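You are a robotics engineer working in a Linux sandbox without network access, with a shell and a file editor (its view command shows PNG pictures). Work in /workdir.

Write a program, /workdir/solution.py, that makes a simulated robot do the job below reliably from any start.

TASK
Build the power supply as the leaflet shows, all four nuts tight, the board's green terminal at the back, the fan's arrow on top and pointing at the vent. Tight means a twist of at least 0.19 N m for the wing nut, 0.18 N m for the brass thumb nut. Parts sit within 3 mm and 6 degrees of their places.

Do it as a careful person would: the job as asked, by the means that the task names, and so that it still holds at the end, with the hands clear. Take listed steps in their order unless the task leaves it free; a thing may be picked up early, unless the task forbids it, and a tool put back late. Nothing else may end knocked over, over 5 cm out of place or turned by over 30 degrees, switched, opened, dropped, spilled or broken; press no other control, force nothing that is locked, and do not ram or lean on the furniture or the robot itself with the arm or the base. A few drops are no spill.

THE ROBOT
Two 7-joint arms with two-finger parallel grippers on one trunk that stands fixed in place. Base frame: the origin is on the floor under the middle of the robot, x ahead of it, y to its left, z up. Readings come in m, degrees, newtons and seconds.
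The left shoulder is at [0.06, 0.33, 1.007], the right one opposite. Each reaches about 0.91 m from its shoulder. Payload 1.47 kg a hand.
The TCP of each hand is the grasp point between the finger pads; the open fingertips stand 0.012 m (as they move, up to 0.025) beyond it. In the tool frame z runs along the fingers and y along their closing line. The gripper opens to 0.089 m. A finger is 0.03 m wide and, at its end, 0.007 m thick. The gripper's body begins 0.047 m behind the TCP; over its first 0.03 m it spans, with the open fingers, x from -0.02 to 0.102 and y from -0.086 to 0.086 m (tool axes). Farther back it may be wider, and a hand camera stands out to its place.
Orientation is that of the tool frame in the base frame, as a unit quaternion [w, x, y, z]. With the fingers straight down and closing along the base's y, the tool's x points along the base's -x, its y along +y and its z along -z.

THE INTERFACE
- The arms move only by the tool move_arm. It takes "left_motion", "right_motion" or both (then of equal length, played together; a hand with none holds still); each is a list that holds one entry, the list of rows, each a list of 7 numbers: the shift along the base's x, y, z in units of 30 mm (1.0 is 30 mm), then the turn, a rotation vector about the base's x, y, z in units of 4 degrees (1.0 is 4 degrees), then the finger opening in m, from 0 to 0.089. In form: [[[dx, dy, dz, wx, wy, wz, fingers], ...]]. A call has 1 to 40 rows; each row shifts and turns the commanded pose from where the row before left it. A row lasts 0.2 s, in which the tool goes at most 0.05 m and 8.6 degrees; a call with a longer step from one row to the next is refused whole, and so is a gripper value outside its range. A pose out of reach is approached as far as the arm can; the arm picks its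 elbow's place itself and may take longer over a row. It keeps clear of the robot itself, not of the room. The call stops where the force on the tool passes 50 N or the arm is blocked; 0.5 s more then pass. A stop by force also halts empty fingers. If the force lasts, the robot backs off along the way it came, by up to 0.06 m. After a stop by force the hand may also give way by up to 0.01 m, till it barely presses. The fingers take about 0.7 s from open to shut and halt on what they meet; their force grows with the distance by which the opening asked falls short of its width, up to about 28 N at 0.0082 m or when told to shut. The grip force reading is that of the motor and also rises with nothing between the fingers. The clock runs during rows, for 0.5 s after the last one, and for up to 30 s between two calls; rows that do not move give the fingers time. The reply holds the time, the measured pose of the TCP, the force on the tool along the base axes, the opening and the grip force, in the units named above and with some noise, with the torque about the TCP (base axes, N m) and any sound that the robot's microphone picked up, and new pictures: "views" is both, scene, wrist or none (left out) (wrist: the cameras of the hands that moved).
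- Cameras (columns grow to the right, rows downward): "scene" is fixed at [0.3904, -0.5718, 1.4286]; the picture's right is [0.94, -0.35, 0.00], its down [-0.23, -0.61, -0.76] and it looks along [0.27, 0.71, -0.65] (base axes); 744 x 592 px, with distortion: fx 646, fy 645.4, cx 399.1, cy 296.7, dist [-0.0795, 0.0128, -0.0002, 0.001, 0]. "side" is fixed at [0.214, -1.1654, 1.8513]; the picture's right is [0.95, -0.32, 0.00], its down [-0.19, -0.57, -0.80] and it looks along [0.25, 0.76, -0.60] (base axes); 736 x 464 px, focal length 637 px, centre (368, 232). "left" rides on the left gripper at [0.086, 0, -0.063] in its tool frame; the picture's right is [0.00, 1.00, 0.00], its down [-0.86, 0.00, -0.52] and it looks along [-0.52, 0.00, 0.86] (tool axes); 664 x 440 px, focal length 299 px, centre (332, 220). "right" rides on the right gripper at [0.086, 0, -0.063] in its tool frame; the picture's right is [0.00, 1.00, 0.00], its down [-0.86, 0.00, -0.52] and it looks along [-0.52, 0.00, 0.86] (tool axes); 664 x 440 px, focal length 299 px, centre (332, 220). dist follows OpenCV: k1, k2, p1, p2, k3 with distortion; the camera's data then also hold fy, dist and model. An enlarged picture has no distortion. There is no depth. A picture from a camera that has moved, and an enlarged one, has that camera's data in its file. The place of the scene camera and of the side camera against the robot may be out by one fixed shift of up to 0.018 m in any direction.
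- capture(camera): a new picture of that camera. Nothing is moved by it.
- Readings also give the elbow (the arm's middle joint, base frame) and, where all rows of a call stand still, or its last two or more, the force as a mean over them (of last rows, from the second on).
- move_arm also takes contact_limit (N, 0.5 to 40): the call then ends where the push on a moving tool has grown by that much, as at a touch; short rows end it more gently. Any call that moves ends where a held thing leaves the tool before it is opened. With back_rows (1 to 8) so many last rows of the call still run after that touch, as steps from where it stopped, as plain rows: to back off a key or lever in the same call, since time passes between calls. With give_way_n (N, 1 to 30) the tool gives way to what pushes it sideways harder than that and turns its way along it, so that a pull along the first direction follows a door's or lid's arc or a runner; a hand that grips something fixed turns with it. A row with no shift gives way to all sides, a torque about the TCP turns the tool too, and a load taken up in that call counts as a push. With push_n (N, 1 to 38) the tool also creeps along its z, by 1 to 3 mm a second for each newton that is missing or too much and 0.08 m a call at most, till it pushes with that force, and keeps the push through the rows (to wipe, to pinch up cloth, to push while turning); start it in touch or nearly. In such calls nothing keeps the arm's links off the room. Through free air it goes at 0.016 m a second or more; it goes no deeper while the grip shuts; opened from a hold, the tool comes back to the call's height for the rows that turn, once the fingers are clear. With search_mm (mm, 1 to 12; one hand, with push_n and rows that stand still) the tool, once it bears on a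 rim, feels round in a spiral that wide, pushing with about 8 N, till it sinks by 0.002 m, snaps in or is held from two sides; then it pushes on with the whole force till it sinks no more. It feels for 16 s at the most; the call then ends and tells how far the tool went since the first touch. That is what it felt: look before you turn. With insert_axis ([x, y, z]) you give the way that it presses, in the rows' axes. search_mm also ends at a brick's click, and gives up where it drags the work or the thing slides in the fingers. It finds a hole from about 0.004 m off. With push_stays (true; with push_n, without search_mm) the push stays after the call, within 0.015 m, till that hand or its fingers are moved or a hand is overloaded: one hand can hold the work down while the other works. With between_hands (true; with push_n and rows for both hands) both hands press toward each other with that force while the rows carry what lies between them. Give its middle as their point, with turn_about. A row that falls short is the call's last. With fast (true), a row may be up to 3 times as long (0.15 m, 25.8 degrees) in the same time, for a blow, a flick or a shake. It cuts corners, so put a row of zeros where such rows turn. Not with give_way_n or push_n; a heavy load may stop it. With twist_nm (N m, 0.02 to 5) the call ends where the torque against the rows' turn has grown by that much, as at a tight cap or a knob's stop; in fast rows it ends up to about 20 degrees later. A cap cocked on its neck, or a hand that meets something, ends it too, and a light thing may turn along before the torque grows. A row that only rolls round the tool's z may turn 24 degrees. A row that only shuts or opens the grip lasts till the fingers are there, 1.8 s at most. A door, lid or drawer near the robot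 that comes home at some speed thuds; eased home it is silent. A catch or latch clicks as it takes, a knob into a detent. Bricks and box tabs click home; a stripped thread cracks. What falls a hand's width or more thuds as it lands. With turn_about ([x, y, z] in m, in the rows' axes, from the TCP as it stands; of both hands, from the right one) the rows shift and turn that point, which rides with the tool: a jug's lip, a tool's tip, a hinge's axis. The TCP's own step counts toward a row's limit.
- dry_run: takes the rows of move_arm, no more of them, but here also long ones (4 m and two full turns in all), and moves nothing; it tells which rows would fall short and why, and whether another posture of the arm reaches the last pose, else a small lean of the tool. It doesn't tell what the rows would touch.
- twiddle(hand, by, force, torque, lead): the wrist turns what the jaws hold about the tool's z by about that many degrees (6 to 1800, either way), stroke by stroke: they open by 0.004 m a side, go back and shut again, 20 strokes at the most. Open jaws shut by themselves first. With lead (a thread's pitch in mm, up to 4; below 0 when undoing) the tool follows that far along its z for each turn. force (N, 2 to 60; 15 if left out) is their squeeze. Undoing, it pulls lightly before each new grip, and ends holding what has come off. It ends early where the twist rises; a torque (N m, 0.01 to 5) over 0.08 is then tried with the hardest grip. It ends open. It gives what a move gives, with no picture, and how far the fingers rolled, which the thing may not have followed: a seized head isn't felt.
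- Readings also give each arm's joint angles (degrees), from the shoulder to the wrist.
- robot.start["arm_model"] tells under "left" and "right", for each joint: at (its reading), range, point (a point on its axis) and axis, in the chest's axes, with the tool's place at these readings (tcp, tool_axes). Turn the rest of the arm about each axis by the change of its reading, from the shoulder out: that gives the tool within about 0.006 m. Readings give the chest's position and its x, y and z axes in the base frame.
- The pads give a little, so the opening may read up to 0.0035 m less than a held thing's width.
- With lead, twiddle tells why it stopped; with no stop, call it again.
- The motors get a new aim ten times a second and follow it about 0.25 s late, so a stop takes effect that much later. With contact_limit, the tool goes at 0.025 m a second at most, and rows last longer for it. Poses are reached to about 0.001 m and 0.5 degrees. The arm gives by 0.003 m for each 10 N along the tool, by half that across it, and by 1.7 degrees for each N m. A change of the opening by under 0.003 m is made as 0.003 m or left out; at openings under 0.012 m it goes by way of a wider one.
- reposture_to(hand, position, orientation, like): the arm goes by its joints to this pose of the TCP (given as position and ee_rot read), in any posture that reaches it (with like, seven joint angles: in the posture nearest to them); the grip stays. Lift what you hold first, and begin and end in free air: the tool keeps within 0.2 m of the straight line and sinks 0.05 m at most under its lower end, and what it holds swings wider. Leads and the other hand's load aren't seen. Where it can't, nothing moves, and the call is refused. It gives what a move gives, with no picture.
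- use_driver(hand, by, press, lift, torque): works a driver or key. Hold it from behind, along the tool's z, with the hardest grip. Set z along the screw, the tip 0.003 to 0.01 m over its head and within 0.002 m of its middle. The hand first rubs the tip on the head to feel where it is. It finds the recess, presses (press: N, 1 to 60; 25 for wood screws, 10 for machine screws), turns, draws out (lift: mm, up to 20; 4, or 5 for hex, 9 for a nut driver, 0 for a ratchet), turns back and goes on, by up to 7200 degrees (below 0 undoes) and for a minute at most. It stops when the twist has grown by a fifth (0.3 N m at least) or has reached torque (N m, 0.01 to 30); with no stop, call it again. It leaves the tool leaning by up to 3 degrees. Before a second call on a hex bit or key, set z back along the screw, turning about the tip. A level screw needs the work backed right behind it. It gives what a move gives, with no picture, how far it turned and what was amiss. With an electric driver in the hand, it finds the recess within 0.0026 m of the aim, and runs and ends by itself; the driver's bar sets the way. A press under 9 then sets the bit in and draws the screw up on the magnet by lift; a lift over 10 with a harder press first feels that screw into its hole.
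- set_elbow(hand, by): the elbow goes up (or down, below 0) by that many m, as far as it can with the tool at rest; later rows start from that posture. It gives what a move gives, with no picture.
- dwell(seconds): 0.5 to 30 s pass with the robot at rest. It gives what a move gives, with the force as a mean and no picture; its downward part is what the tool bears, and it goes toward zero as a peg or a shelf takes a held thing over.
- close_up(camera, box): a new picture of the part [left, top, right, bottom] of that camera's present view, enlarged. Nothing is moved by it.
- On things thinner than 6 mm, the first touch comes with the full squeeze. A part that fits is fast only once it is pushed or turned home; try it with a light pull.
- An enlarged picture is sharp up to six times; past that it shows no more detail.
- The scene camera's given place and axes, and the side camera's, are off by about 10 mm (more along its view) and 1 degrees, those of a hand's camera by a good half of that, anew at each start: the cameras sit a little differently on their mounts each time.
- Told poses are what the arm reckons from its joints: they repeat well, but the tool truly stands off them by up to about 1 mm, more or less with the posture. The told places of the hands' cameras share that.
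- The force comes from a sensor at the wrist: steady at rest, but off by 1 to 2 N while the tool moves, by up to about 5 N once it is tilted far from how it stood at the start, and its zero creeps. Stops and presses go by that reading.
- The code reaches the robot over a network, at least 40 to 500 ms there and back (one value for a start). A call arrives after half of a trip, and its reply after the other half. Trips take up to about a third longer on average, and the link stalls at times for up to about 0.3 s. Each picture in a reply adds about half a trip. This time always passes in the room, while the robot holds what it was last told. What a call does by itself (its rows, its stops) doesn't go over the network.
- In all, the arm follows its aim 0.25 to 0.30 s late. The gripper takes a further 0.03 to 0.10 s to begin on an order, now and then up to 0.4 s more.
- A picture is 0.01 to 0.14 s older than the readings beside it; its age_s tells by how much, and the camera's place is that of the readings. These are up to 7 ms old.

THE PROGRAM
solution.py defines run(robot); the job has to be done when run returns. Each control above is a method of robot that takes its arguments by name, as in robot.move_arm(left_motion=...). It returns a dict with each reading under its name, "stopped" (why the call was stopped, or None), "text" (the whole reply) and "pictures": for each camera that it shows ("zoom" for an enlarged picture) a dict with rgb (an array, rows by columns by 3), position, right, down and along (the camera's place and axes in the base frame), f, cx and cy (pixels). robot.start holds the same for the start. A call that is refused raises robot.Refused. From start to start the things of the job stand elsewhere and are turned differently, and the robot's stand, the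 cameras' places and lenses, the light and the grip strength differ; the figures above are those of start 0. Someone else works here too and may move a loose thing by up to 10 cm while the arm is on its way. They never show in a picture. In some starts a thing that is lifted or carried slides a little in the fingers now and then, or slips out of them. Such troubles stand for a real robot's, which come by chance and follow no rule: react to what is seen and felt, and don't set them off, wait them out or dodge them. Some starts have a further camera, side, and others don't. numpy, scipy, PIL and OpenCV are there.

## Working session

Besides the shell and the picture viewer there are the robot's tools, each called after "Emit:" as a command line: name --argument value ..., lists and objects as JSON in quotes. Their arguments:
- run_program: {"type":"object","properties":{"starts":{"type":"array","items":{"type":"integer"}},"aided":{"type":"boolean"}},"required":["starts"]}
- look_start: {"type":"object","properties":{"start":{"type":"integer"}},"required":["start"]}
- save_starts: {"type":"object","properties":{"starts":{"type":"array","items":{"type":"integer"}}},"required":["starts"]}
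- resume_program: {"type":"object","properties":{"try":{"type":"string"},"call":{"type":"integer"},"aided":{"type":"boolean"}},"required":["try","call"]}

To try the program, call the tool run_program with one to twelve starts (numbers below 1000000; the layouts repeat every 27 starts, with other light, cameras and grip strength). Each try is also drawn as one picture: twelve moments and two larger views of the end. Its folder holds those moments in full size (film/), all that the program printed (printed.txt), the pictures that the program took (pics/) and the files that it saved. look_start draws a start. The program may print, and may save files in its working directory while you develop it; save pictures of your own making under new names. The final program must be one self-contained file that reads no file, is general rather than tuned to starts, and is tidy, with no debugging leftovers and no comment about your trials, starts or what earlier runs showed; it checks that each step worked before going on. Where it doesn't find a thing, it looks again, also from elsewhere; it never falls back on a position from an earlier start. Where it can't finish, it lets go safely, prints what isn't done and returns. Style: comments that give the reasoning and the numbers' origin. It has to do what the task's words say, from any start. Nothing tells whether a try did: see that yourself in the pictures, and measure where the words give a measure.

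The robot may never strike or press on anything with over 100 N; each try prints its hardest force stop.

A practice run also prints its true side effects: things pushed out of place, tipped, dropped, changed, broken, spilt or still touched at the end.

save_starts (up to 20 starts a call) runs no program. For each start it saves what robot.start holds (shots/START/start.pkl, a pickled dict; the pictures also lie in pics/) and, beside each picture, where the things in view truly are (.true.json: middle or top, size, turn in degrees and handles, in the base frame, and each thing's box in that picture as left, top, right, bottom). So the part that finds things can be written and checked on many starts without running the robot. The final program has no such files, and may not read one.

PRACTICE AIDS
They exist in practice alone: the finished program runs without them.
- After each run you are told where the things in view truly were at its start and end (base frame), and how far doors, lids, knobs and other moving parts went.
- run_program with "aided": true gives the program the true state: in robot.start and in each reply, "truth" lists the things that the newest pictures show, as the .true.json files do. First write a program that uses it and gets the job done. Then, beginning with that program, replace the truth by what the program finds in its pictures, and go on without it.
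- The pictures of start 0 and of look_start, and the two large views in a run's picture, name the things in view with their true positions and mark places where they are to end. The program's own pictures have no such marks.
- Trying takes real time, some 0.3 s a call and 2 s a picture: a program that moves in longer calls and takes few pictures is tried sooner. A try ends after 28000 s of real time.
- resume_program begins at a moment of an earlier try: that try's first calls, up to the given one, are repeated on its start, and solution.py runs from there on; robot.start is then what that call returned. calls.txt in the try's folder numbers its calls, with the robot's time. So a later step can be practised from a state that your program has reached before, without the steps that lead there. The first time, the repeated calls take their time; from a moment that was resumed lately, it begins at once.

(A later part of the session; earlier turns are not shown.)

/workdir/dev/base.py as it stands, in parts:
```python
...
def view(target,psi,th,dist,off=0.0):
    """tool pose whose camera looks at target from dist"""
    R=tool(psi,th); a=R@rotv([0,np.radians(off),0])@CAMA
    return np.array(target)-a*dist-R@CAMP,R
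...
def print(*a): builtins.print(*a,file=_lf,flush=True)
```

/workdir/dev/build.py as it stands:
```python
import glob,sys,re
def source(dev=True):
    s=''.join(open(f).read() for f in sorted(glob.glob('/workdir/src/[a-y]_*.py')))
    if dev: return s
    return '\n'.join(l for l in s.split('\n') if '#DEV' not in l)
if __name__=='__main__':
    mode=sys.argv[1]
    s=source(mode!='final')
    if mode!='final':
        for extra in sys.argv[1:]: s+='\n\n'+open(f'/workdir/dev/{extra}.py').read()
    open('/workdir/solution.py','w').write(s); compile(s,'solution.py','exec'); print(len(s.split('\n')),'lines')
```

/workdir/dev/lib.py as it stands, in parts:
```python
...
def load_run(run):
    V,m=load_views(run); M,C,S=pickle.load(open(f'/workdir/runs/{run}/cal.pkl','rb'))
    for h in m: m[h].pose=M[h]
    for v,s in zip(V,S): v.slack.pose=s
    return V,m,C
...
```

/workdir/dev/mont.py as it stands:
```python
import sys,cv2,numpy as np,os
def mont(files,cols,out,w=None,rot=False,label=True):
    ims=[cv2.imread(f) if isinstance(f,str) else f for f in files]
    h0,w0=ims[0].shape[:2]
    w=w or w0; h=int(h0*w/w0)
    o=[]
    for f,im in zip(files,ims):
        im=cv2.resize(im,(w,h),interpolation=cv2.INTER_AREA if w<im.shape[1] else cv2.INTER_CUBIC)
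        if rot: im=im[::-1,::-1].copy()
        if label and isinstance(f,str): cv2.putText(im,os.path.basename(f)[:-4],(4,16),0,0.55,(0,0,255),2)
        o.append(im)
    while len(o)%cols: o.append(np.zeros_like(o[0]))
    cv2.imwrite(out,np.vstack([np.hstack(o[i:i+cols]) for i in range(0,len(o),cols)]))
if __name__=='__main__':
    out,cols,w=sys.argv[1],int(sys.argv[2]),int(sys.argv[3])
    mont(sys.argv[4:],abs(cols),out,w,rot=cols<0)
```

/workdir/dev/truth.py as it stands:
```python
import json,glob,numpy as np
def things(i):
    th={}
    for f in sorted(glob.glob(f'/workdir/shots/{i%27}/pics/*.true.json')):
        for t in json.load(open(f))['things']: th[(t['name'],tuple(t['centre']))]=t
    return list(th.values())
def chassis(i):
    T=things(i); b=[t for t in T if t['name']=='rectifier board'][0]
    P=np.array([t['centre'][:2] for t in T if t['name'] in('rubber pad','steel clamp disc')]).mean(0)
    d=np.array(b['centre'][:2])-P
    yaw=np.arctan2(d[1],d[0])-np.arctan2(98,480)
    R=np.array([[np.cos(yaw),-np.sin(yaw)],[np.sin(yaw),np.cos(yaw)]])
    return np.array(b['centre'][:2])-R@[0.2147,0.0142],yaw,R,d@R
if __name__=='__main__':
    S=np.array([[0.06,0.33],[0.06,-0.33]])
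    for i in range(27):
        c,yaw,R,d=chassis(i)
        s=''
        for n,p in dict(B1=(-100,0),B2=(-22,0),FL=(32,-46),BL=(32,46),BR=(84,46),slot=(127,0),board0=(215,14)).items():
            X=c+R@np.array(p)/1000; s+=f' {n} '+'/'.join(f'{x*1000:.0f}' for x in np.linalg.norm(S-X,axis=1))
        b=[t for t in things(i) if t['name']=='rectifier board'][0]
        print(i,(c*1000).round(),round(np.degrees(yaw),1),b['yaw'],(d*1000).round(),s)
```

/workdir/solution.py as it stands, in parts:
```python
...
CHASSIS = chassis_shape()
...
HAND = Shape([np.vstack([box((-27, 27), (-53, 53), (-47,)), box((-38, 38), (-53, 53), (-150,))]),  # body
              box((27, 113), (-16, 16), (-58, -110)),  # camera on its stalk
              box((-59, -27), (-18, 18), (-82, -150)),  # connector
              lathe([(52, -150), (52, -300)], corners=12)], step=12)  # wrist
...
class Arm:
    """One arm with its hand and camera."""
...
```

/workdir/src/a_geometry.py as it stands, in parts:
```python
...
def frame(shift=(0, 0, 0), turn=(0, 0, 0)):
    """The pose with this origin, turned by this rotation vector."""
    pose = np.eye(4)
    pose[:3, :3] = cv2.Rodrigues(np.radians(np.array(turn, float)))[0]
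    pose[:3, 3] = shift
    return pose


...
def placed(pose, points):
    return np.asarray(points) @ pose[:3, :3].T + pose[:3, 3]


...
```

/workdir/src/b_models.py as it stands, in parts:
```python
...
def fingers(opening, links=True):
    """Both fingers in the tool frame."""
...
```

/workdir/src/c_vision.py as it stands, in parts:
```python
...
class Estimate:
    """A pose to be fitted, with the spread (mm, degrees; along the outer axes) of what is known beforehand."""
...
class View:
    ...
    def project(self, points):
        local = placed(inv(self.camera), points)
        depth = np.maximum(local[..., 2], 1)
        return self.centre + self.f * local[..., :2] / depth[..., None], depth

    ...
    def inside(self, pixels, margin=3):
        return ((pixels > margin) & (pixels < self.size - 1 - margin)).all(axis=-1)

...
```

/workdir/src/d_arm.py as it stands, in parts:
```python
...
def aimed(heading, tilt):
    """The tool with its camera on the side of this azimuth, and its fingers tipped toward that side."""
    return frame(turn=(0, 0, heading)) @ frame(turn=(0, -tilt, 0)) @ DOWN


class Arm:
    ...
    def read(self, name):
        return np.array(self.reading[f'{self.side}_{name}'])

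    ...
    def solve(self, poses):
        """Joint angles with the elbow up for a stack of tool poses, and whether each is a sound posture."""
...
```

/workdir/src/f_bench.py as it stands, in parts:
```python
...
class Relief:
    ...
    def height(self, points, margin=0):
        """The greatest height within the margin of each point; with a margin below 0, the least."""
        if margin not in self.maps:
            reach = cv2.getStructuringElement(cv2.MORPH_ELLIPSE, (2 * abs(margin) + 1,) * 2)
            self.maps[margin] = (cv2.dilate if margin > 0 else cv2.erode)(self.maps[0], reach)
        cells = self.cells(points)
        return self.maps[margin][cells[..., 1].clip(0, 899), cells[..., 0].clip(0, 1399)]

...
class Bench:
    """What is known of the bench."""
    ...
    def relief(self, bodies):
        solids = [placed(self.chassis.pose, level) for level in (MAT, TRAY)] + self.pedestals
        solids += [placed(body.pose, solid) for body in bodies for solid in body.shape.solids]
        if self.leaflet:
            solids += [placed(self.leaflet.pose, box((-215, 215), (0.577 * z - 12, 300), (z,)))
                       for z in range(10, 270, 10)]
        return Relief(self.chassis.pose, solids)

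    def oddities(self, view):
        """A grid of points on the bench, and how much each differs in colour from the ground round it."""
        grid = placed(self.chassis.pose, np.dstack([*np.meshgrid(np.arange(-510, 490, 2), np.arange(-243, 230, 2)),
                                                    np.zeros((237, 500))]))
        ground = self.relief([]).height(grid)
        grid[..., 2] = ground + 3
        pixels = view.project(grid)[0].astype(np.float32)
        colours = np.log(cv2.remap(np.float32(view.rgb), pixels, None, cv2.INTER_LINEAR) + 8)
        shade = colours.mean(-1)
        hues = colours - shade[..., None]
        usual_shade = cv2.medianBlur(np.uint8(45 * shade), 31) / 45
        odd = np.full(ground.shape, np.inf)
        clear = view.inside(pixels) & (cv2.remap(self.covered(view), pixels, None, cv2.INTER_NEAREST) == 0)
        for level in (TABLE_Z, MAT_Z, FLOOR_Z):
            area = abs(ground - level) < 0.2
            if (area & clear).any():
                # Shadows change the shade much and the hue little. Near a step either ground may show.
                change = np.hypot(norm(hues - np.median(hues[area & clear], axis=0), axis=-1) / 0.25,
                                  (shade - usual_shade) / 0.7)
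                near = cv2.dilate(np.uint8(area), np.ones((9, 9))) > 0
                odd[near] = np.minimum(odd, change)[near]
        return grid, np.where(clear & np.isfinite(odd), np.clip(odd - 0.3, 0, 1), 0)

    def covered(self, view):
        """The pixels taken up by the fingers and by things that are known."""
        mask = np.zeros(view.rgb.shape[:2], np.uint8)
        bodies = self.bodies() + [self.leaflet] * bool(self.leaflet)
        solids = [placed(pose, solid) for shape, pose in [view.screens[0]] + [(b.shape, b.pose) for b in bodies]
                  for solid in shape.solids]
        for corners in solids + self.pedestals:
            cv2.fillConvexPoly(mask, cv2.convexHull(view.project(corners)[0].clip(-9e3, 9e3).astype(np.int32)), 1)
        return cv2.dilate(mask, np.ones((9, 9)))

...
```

View /tmp/lay.png

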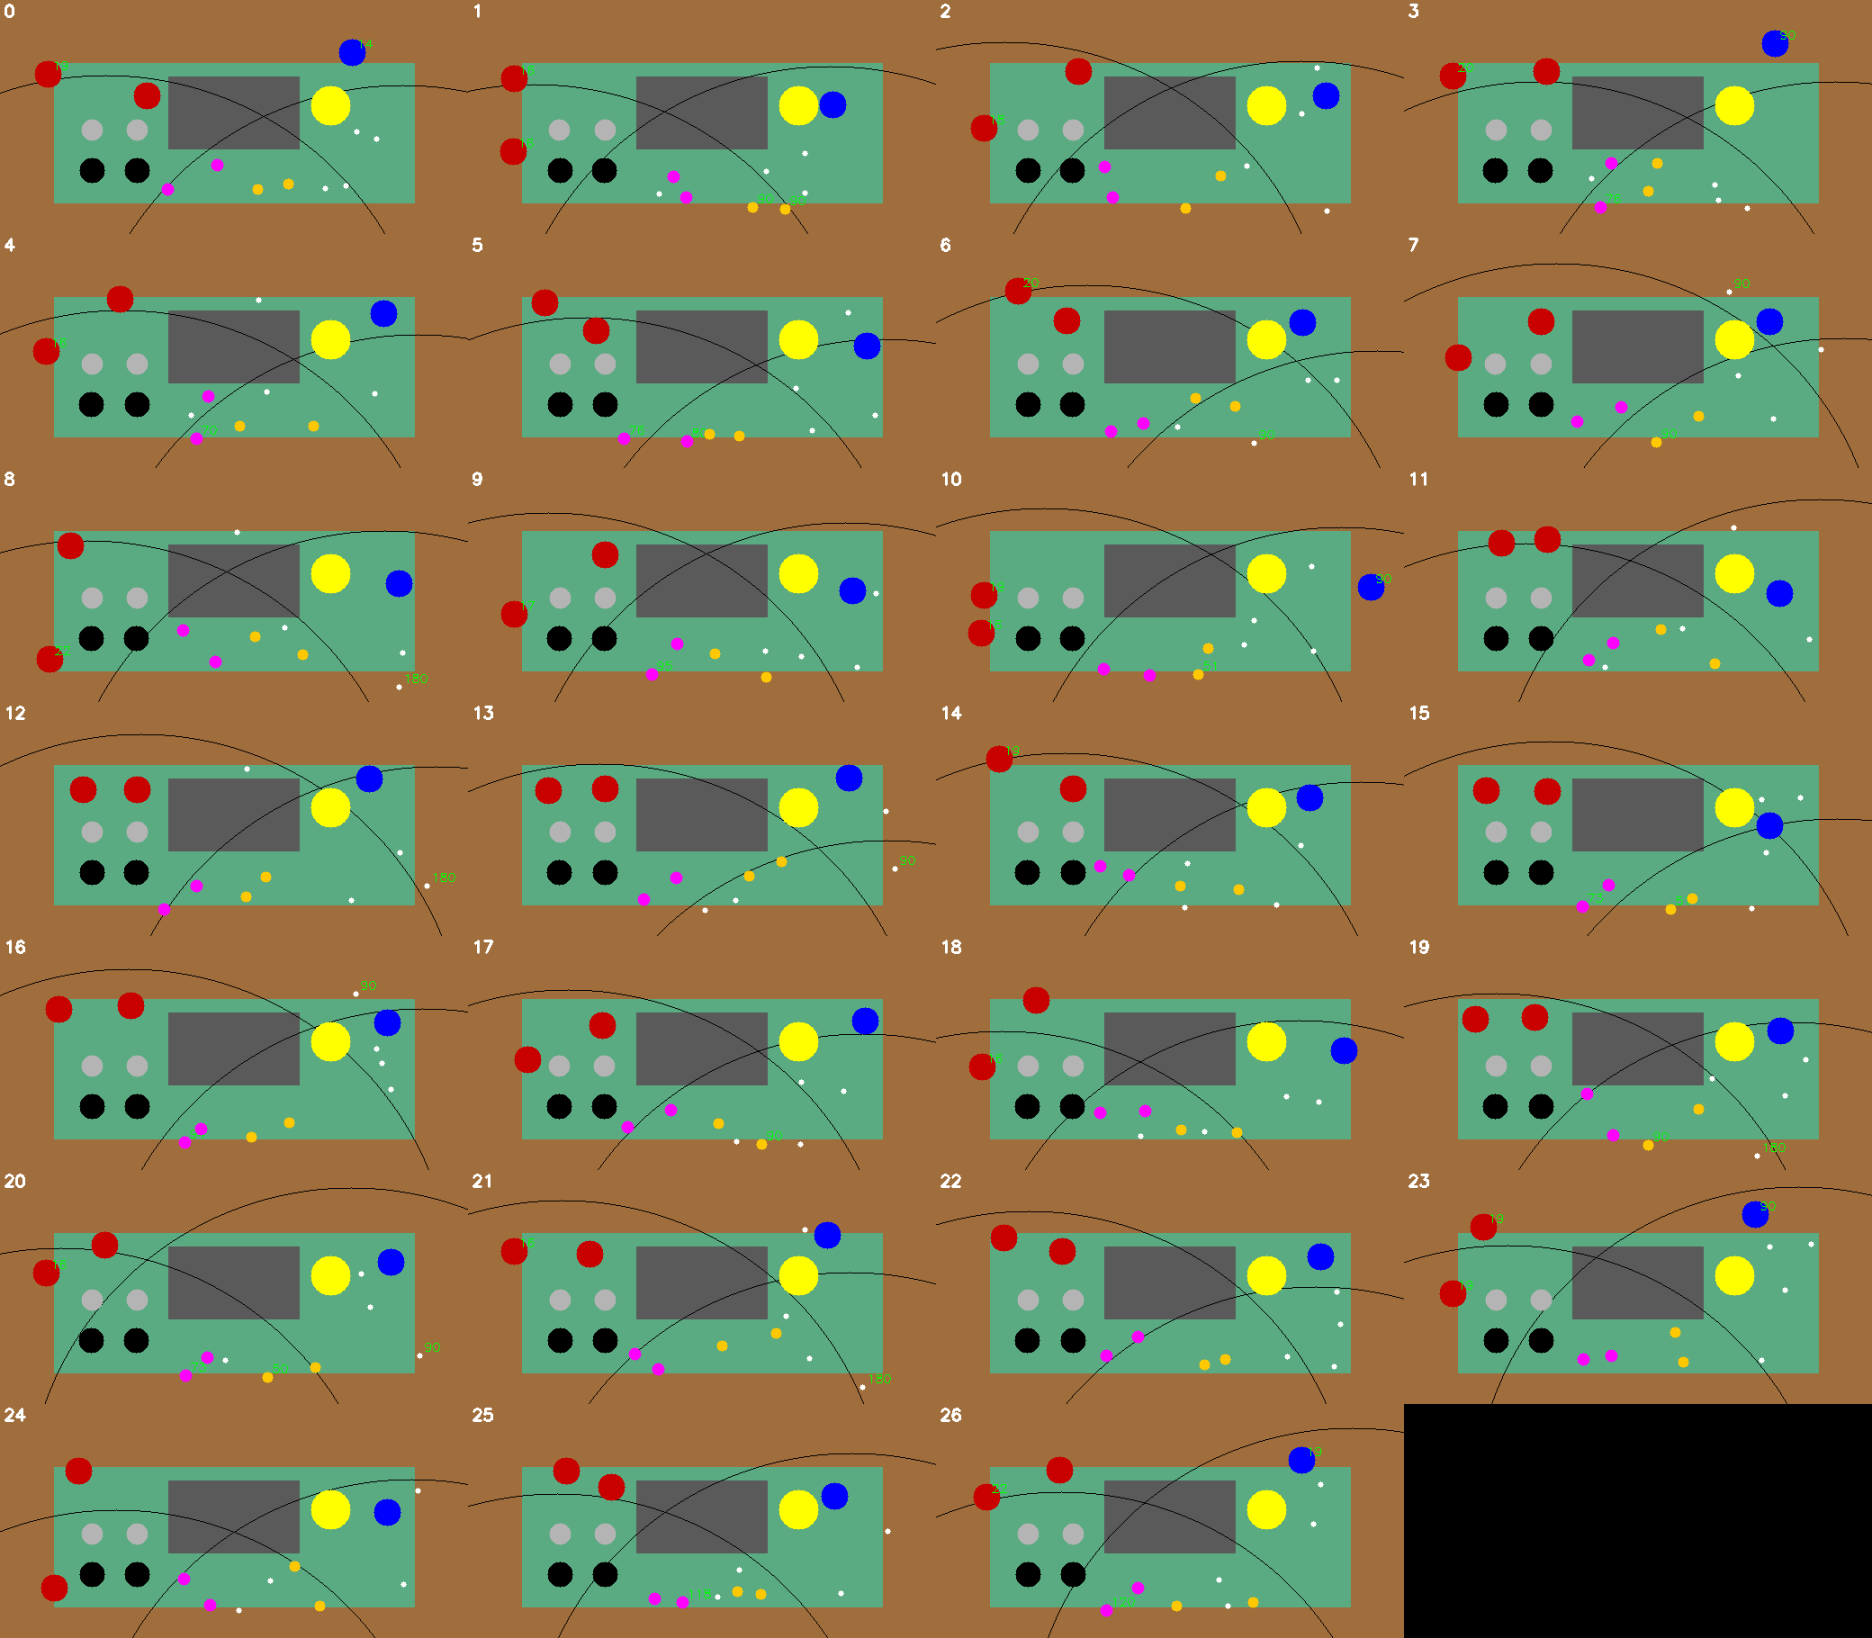

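```bash
cd /workdir; cat > dev/todd.py <<'E'
import sys; sys.path.insert(0,'/workdir/dev')
from lib import *
import truth
ims=[]
for run in sys.argv[1:]:
    i=int(run.split('start')[1]); V,m,C=load_run(run); B=Bench(Estimate(C,0,0,CHASSIS)); S=[v for v in V if v.tag=='survey']
    for v in S[1:3]:
        t0=time.process_time(); g,o=B.oddities(v); 
        rgb=cv2.remap(v.rgb[...,::-1],v.project(g)[0].astype(np.float32),None,1)
        ims.append(np.hstack([rgb,cv2.cvtColor(np.uint8(255*o),cv2.COLOR_GRAY2BGR)])[::-1])
print(time.process_time()-t0)
cv2.imwrite('/tmp/m.png',cv2.resize(np.vstack([np.hstack(ims[k:k+2]) for k in range(0,len(ims),2)]),None,fx=.9,fy=.9,interpolation=cv2.INTER_AREA))
E
python dev/todd.py 012_start84 012_start88 012_start91 012_start94 012_start101 012_start107
```

```text
0.041287817000000615
```

View /tmp/m.png

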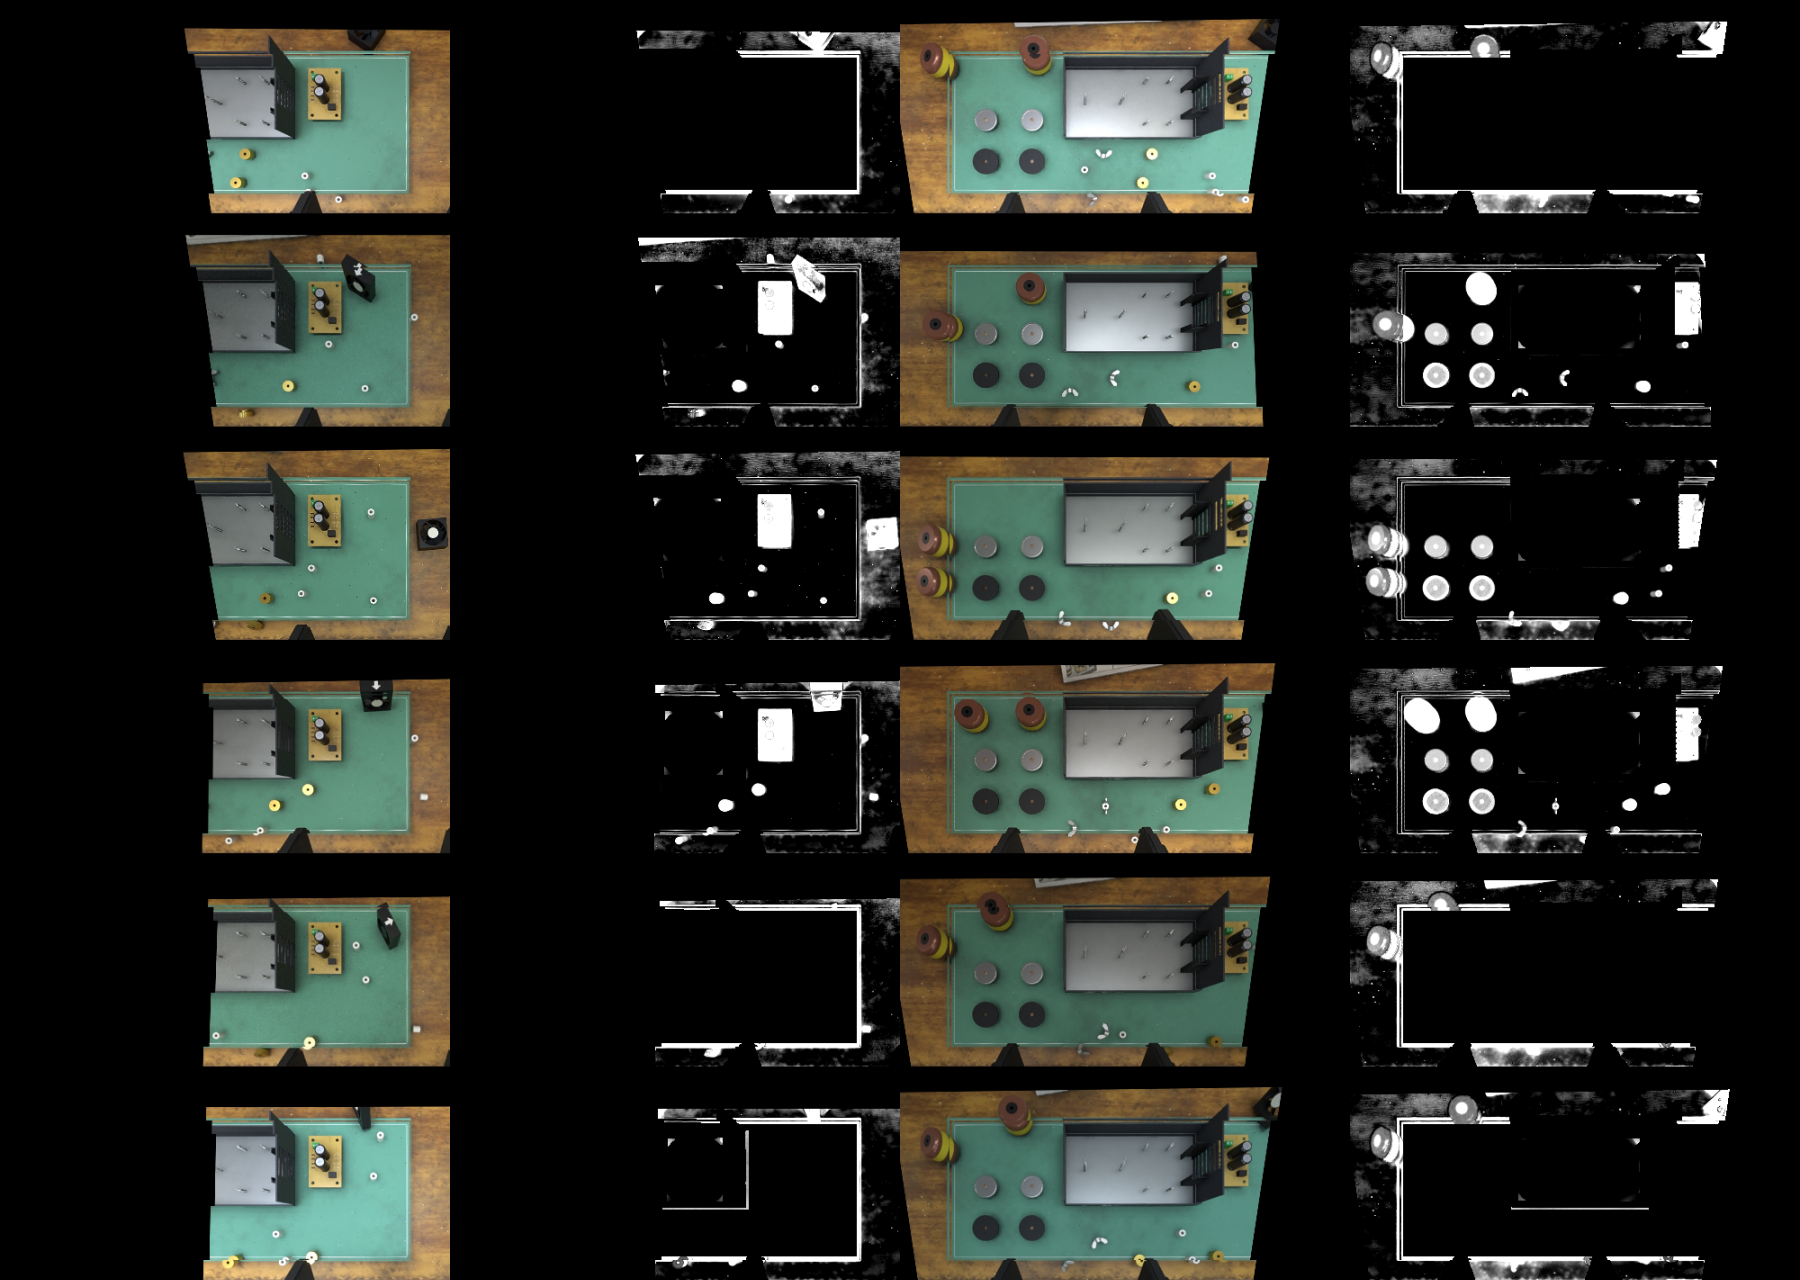

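```bash
cd /workdir; python - <<'E'
p='src/f_bench.py'; s=open(p).read()
a=s.index("    def oddities"); b=s.index("    def covered")
s=s[:a]+'''    def oddities(self, view, local):
        """A grid of points on the bench, and how much each differs in colour from the ground, near or overall."""
        grid = placed(self.chassis.pose, np.dstack([*np.meshgrid(np.arange(-510, 490, 2), np.arange(-243, 230, 2)),
                                                    np.zeros((237, 500))]))
        grid[..., 2] = self.relief([]).height(grid) + 3
        pixels = view.project(grid)[0].astype(np.float32)
        colours = np.log(cv2.remap(cv2.GaussianBlur(view.rgb, (3, 3), 0), pixels, None, cv2.INTER_LINEAR) + np.float32(8))
        # Shadows change the shade much and the hue little.
        shade = colours.mean(-1, keepdims=True)
        looks = (colours - shade) / 0.25 + shade / 1.2
        hidden = ~view.inside(pixels) | (cv2.remap(self.covered(view), pixels, None, cv2.INTER_NEAREST) > 0)
        changes = []
        # The mat's edges and lines run along the grid, so they are usual either for their row or for their column.
        for axis in (0, 1):
            usual = np.ma.median(np.ma.array(looks, mask=np.dstack([hidden] * 3)), axis, keepdims=True).filled(0)
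            if local:
                filled = np.where(hidden[..., None], usual, looks)
                usual = np.median([np.roll(filled, shift, axis) for shift in range(-20, 21, 4)], axis=0)
            changes.append(norm(looks - usual, axis=-1))
        return grid, np.clip(np.minimum(*changes) - (0.15 if local else 0.4), 0, 1) * ~hidden

'''+s[b:]
open(p,'w').write(s)
E
cat > dev/todd.py <<'E'
import sys; sys.path.insert(0,'/workdir/dev')
from lib import *
import truth
ims=[]
for run in sys.argv[1:]:
    i=int(run.split('start')[1]); V,m,C=load_run(run); B=Bench(Estimate(C,0,0,CHASSIS)); S=[v for v in V if v.tag=='survey']
    for v in S[:3]:
        t0=time.process_time(); g,o=B.oddities(v,False); g,o2=B.oddities(v,True)
        big=cv2.GaussianBlur(o,(0,0),8); sm=cv2.GaussianBlur(o2,(0,0),2.5)
        out=''; 
        for t in truth.things(i):
            c=placed(inv(C),np.array(t['centre'])*1000); x,y=int((c[0]+510)/2),int((c[1]+243)/2); L=max(t['size'])>.04; r=18 if L else 8
            H=big if L else sm; w=np.s_[max(y-r,0):y+r,max(x-r,0):x+r]
            if v.inside(v.project(np.array(t['centre'])*1000)[0],20): out+=f" {t['name'].split()[-1][:2]}{H[w].max():.2f}"
            r=32 if L else 13
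            t['w']=None
        for t in truth.things(i):
            c=placed(inv(C),np.array(t['centre'])*1000); x,y=int((c[0]+510)/2),int((c[1]+243)/2); L=max(t['size'])>.04
            for H in(big,sm): cv2.circle(H,(x,y),42 if L else 14,0,-1)
        print(i,out,'| false',big.max().round(2),sm.max().round(2))
        if v is not S[0]: ims.append(np.hstack([np.uint8(255*o),np.uint8(255*o2)])[::-1])
print(time.process_time()-t0)
cv2.imwrite('/tmp/m.png',cv2.resize(np.vstack([np.hstack(ims[k:k+2]) for k in range(0,len(ims),2)]),None,fx=.8,fy=.8,interpolation=cv2.INTER_AREA))
E
python dev/todd.py 012_start84 012_start88 012_start91 012_start94 012_start101 012_start107
```

```text
84  pa0.42 tr0.89 di0.23 sp0.77 sp0.72 sp0.21 sp0.44 bo0.93 nu0.39 nu0.69 nu0.64 nu0.87 | false 0.23 0.2
84  sp0.76 sp0.02 sp0.39 bo0.92 nu0.92 nu0.99 | false 0.16 0.2
84  pa0.35 tr0.86 di0.16 pa0.62 tr0.79 di0.10 sp0.72 sp0.76 sp0.11 sp0.48 bo0.84 nu0.26 nu0.69 nu0.79 nu0.93 | false 0.24 0.22
88  pa0.55 tr0.89 di0.40 sp0.43 sp0.34 sp0.78 sp0.70 bo0.88 fa0.77 nu0.69 nu0.68 nu0.73 nu0.98 | false 0.47 0.42
88  sp0.45 sp0.16 sp0.73 sp0.72 bo0.87 fa0.78 nu0.81 nu0.99 | false 0.35 0.51
88  pa0.37 tr0.85 di0.27 pa0.79 tr0.72 di0.18 sp0.44 bo0.85 nu0.66 nu0.71 nu0.15 nu0.98 | false 0.3 0.27
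91  pa0.70 di0.13 sp0.77 sp0.74 sp0.73 sp0.75 bo0.86 fa0.88 nu0.42 nu0.29 nu0.93 nu0.98 | false 0.26 0.23
91  sp0.78 sp0.77 sp0.77 sp0.70 bo0.89 fa0.77 nu0.87 nu0.98 | false 0.21 0.2
91  pa0.72 tr0.74 di0.05 pa0.76 tr0.68 di0.14 sp0.78 sp0.80 bo0.75 nu0.46 nu0.42 nu0.00 nu0.92 | false 0.27 0.26
94  pa0.45 tr0.91 di0.35 sp0.81 sp0.27 sp0.43 sp0.34 bo0.89 fa0.81 nu0.28 nu0.64 nu0.98 nu0.98 | false 0.71 0.77
94  sp0.79 sp0.17 sp0.27 sp0.53 bo0.89 fa0.86 nu0.99 nu0.99 | false 0.14 0.24
94  pa0.37 tr0.87 di0.33 pa0.58 tr0.90 di0.23 sp0.28 sp0.30 bo0.84 nu0.35 nu0.74 nu0.99 nu0.98 | false 0.33 0.32
101  pa0.71 di0.15 sp0.71 sp0.79 sp0.33 sp0.77 bo0.90 fa0.92 nu0.65 nu0.58 nu0.93 nu0.50 | false 0.67 0.84
101  sp0.77 sp0.44 sp0.77 bo0.91 fa0.64 nu0.93 nu0.63 | false 0.12 0.26
101  pa0.60 tr0.90 di0.04 pa0.57 tr0.75 di0.09 sp0.63 bo0.80 nu0.30 nu0.65 nu0.49 nu0.74 | false 0.41 0.21
107  pa0.56 di0.11 tr0.77 sp0.81 sp0.75 sp0.12 sp0.70 bo0.85 nu0.64 nu0.69 nu0.17 nu0.22 | false 0.21 0.2
107  sp0.77 sp0.80 sp0.61 sp0.73 bo0.89 nu0.62 nu0.74 | false 0.19 0.27
107  pa0.47 tr0.79 di0.07 pa0.69 tr0.77 di0.10 sp0.80 sp0.21 bo0.83 nu0.50 nu0.71 nu0.72 nu0.58 | false 0.23 0.22
0.2980520649999985
```

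View /tmp/m.png

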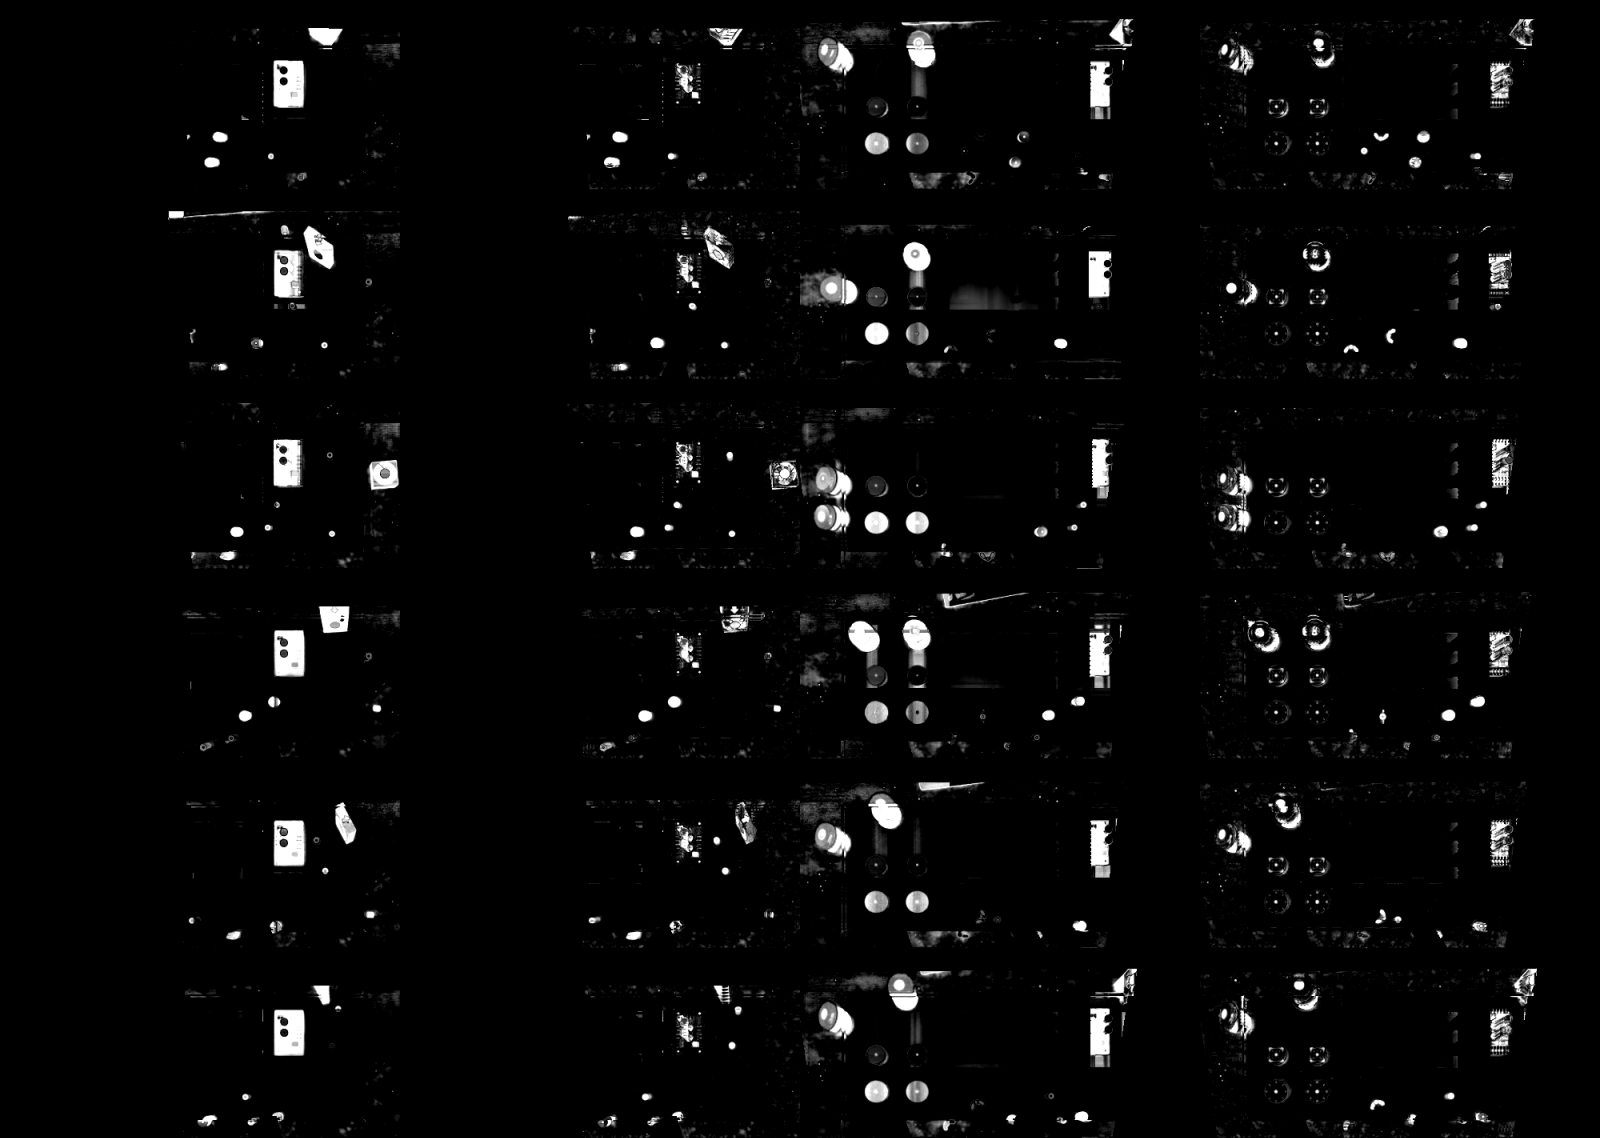

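```bash
cd /workdir; python - <<'E'
p='src/f_bench.py'; s=open(p).read()
a=s.index("    def oddities"); b=s.index("    def covered")
s=s[:a]+'''    def oddities(self, view, large):
        """A grid of points on the bench, and how much the colours round each suggest a large or a small part."""
        grid = placed(self.chassis.pose, np.dstack([*np.meshgrid(np.arange(-510, 490, 2), np.arange(-243, 230, 2)),
                                                    np.zeros((237, 500))]))
        ground = self.relief([]).height(grid)
        grid[..., 2] = ground + 3
        pixels = view.project(grid)[0].astype(np.float32)
        colours = np.log(cv2.remap(cv2.GaussianBlur(np.float32(view.rgb), (3, 3), 0), pixels, None, 1) + 8)
        # Shadows change the shade much and the hue little.
        shade = colours.mean(-1, keepdims=True)
        looks = (colours - shade) / 0.25 + shade / 1.2
        clear = view.inside(pixels) & (cv2.remap(self.covered(view), pixels, None, cv2.INTER_NEAREST) == 0)
        usual = np.zeros_like(looks)
        for level in np.unique(ground[clear]):
            usual[ground == level] = np.median(looks[clear & (ground == level)], axis=0)
        if large:
            odd = np.clip(norm(looks - usual, axis=-1) - 0.5, 0, 1)
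        else:
            # The mat's edges and lines run along the grid, so they blend in with their row or with their column.
            looks[~clear] = usual[~clear]
            near = [np.median([np.roll(looks, step, axis) for step in range(-20, 21, 4)], axis=0) for axis in (0, 1)]
            odd = np.clip(norm(looks - near, axis=-1).min(0) - 0.15, 0, 1)
        return grid, cv2.GaussianBlur(odd * clear, (0, 0), 8 if large else 2.5)

'''+s[b:]
open(p,'w').write(s)
E
sed -i 's/g,o=B.oddities(v,False); g,o2=B.oddities(v,True)/g,o=B.oddities(v,True); g,o2=B.oddities(v,False)/; s/big=cv2.GaussianBlur(o,(0,0),8); sm=cv2.GaussianBlur(o2,(0,0),2.5)/big=o.copy(); sm=o2.copy()/' dev/todd.py
python dev/todd.py 012_start84 012_start88 012_start91 012_start94 012_start101 012_start107 | sed 's/ sp[0-9.]*//g; s/ nu[0-9.]*//g'
cat > /tmp/t.py <<'E'
import sys; sys.path.insert(0,'/workdir/dev')
from lib import *
for k in LARGE+SMALL: print(k.name,len(k.grips),len(k.shape.points))
class R: start=pickle.load(open('/workdir/shots/0/start.pkl','rb'))
a=Arm(R,'right'); P=np.array([frame((600,-100,780))@aimed(h,t) for h in range(0,360,15) for t in range(-60,61,15)])
t=time.process_time(); j,ok=a.solve(P); print(len(P),ok.sum(),time.process_time()-t)
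t=time.process_time(); j,ok=a.solve(P[:1]); print(time.process_time()-t)
print(len(HAND.points),len(fingers(20).points))
E
python /tmp/t.py
```

```text
84  pa0.83 tr0.87 di0.50 bo0.97 | false 0.45 0.44
84  bo0.97 | false 0.33 0.12
84  pa0.68 tr0.88 di0.43 pa0.78 tr0.77 di0.43 bo0.86 | false 0.55 0.21
88  pa0.85 tr0.95 di0.50 bo0.96 fa0.85 | false 0.59 0.42
88  bo0.96 fa0.86 | false 0.46 0.46
88  pa0.73 tr0.91 di0.47 pa0.80 tr0.70 di0.45 bo0.88 | false 0.3 0.26
91  pa0.83 di0.51 bo0.96 fa0.96 | false 0.34 0.34
91  bo0.97 fa0.95 | false 0.31 0.16
91  pa0.78 tr0.73 di0.46 pa0.81 tr0.68 di0.48 bo0.83 | false 0.37 0.21
94  pa0.84 tr0.95 di0.49 bo0.96 fa0.89 | false 0.77 0.78
94  bo0.95 fa0.88 | false 0.27 0.18
94  pa0.66 tr0.93 di0.41 pa0.80 tr0.94 di0.42 bo0.86 | false 0.67 0.64
101  pa0.82 di0.53 bo0.96 fa0.95 | false 0.73 0.84
101  bo0.96 fa0.72 | false 0.25 0.12
101  pa0.76 tr0.90 di0.48 pa0.80 tr0.71 di0.49 bo0.85 | false 0.44 0.44
107  pa0.83 di0.53 tr0.83 bo0.96 | false 0.36 0.16
107  bo0.95 | false 0.27 0.21
107  pa0.73 tr0.76 di0.46 pa0.80 tr0.75 di0.49 bo0.86 | false 0.41 0.54
0.2261804860000005
rubber pad 147 184
steel disc 147 184
transformer 870 1232
board 278 1056
fan 2338 384
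spacer 906 512
thumb nut 1569 604
wing nut 1164 624
216 152 0.06724796300000002
0.014526937999999934
436 912
```

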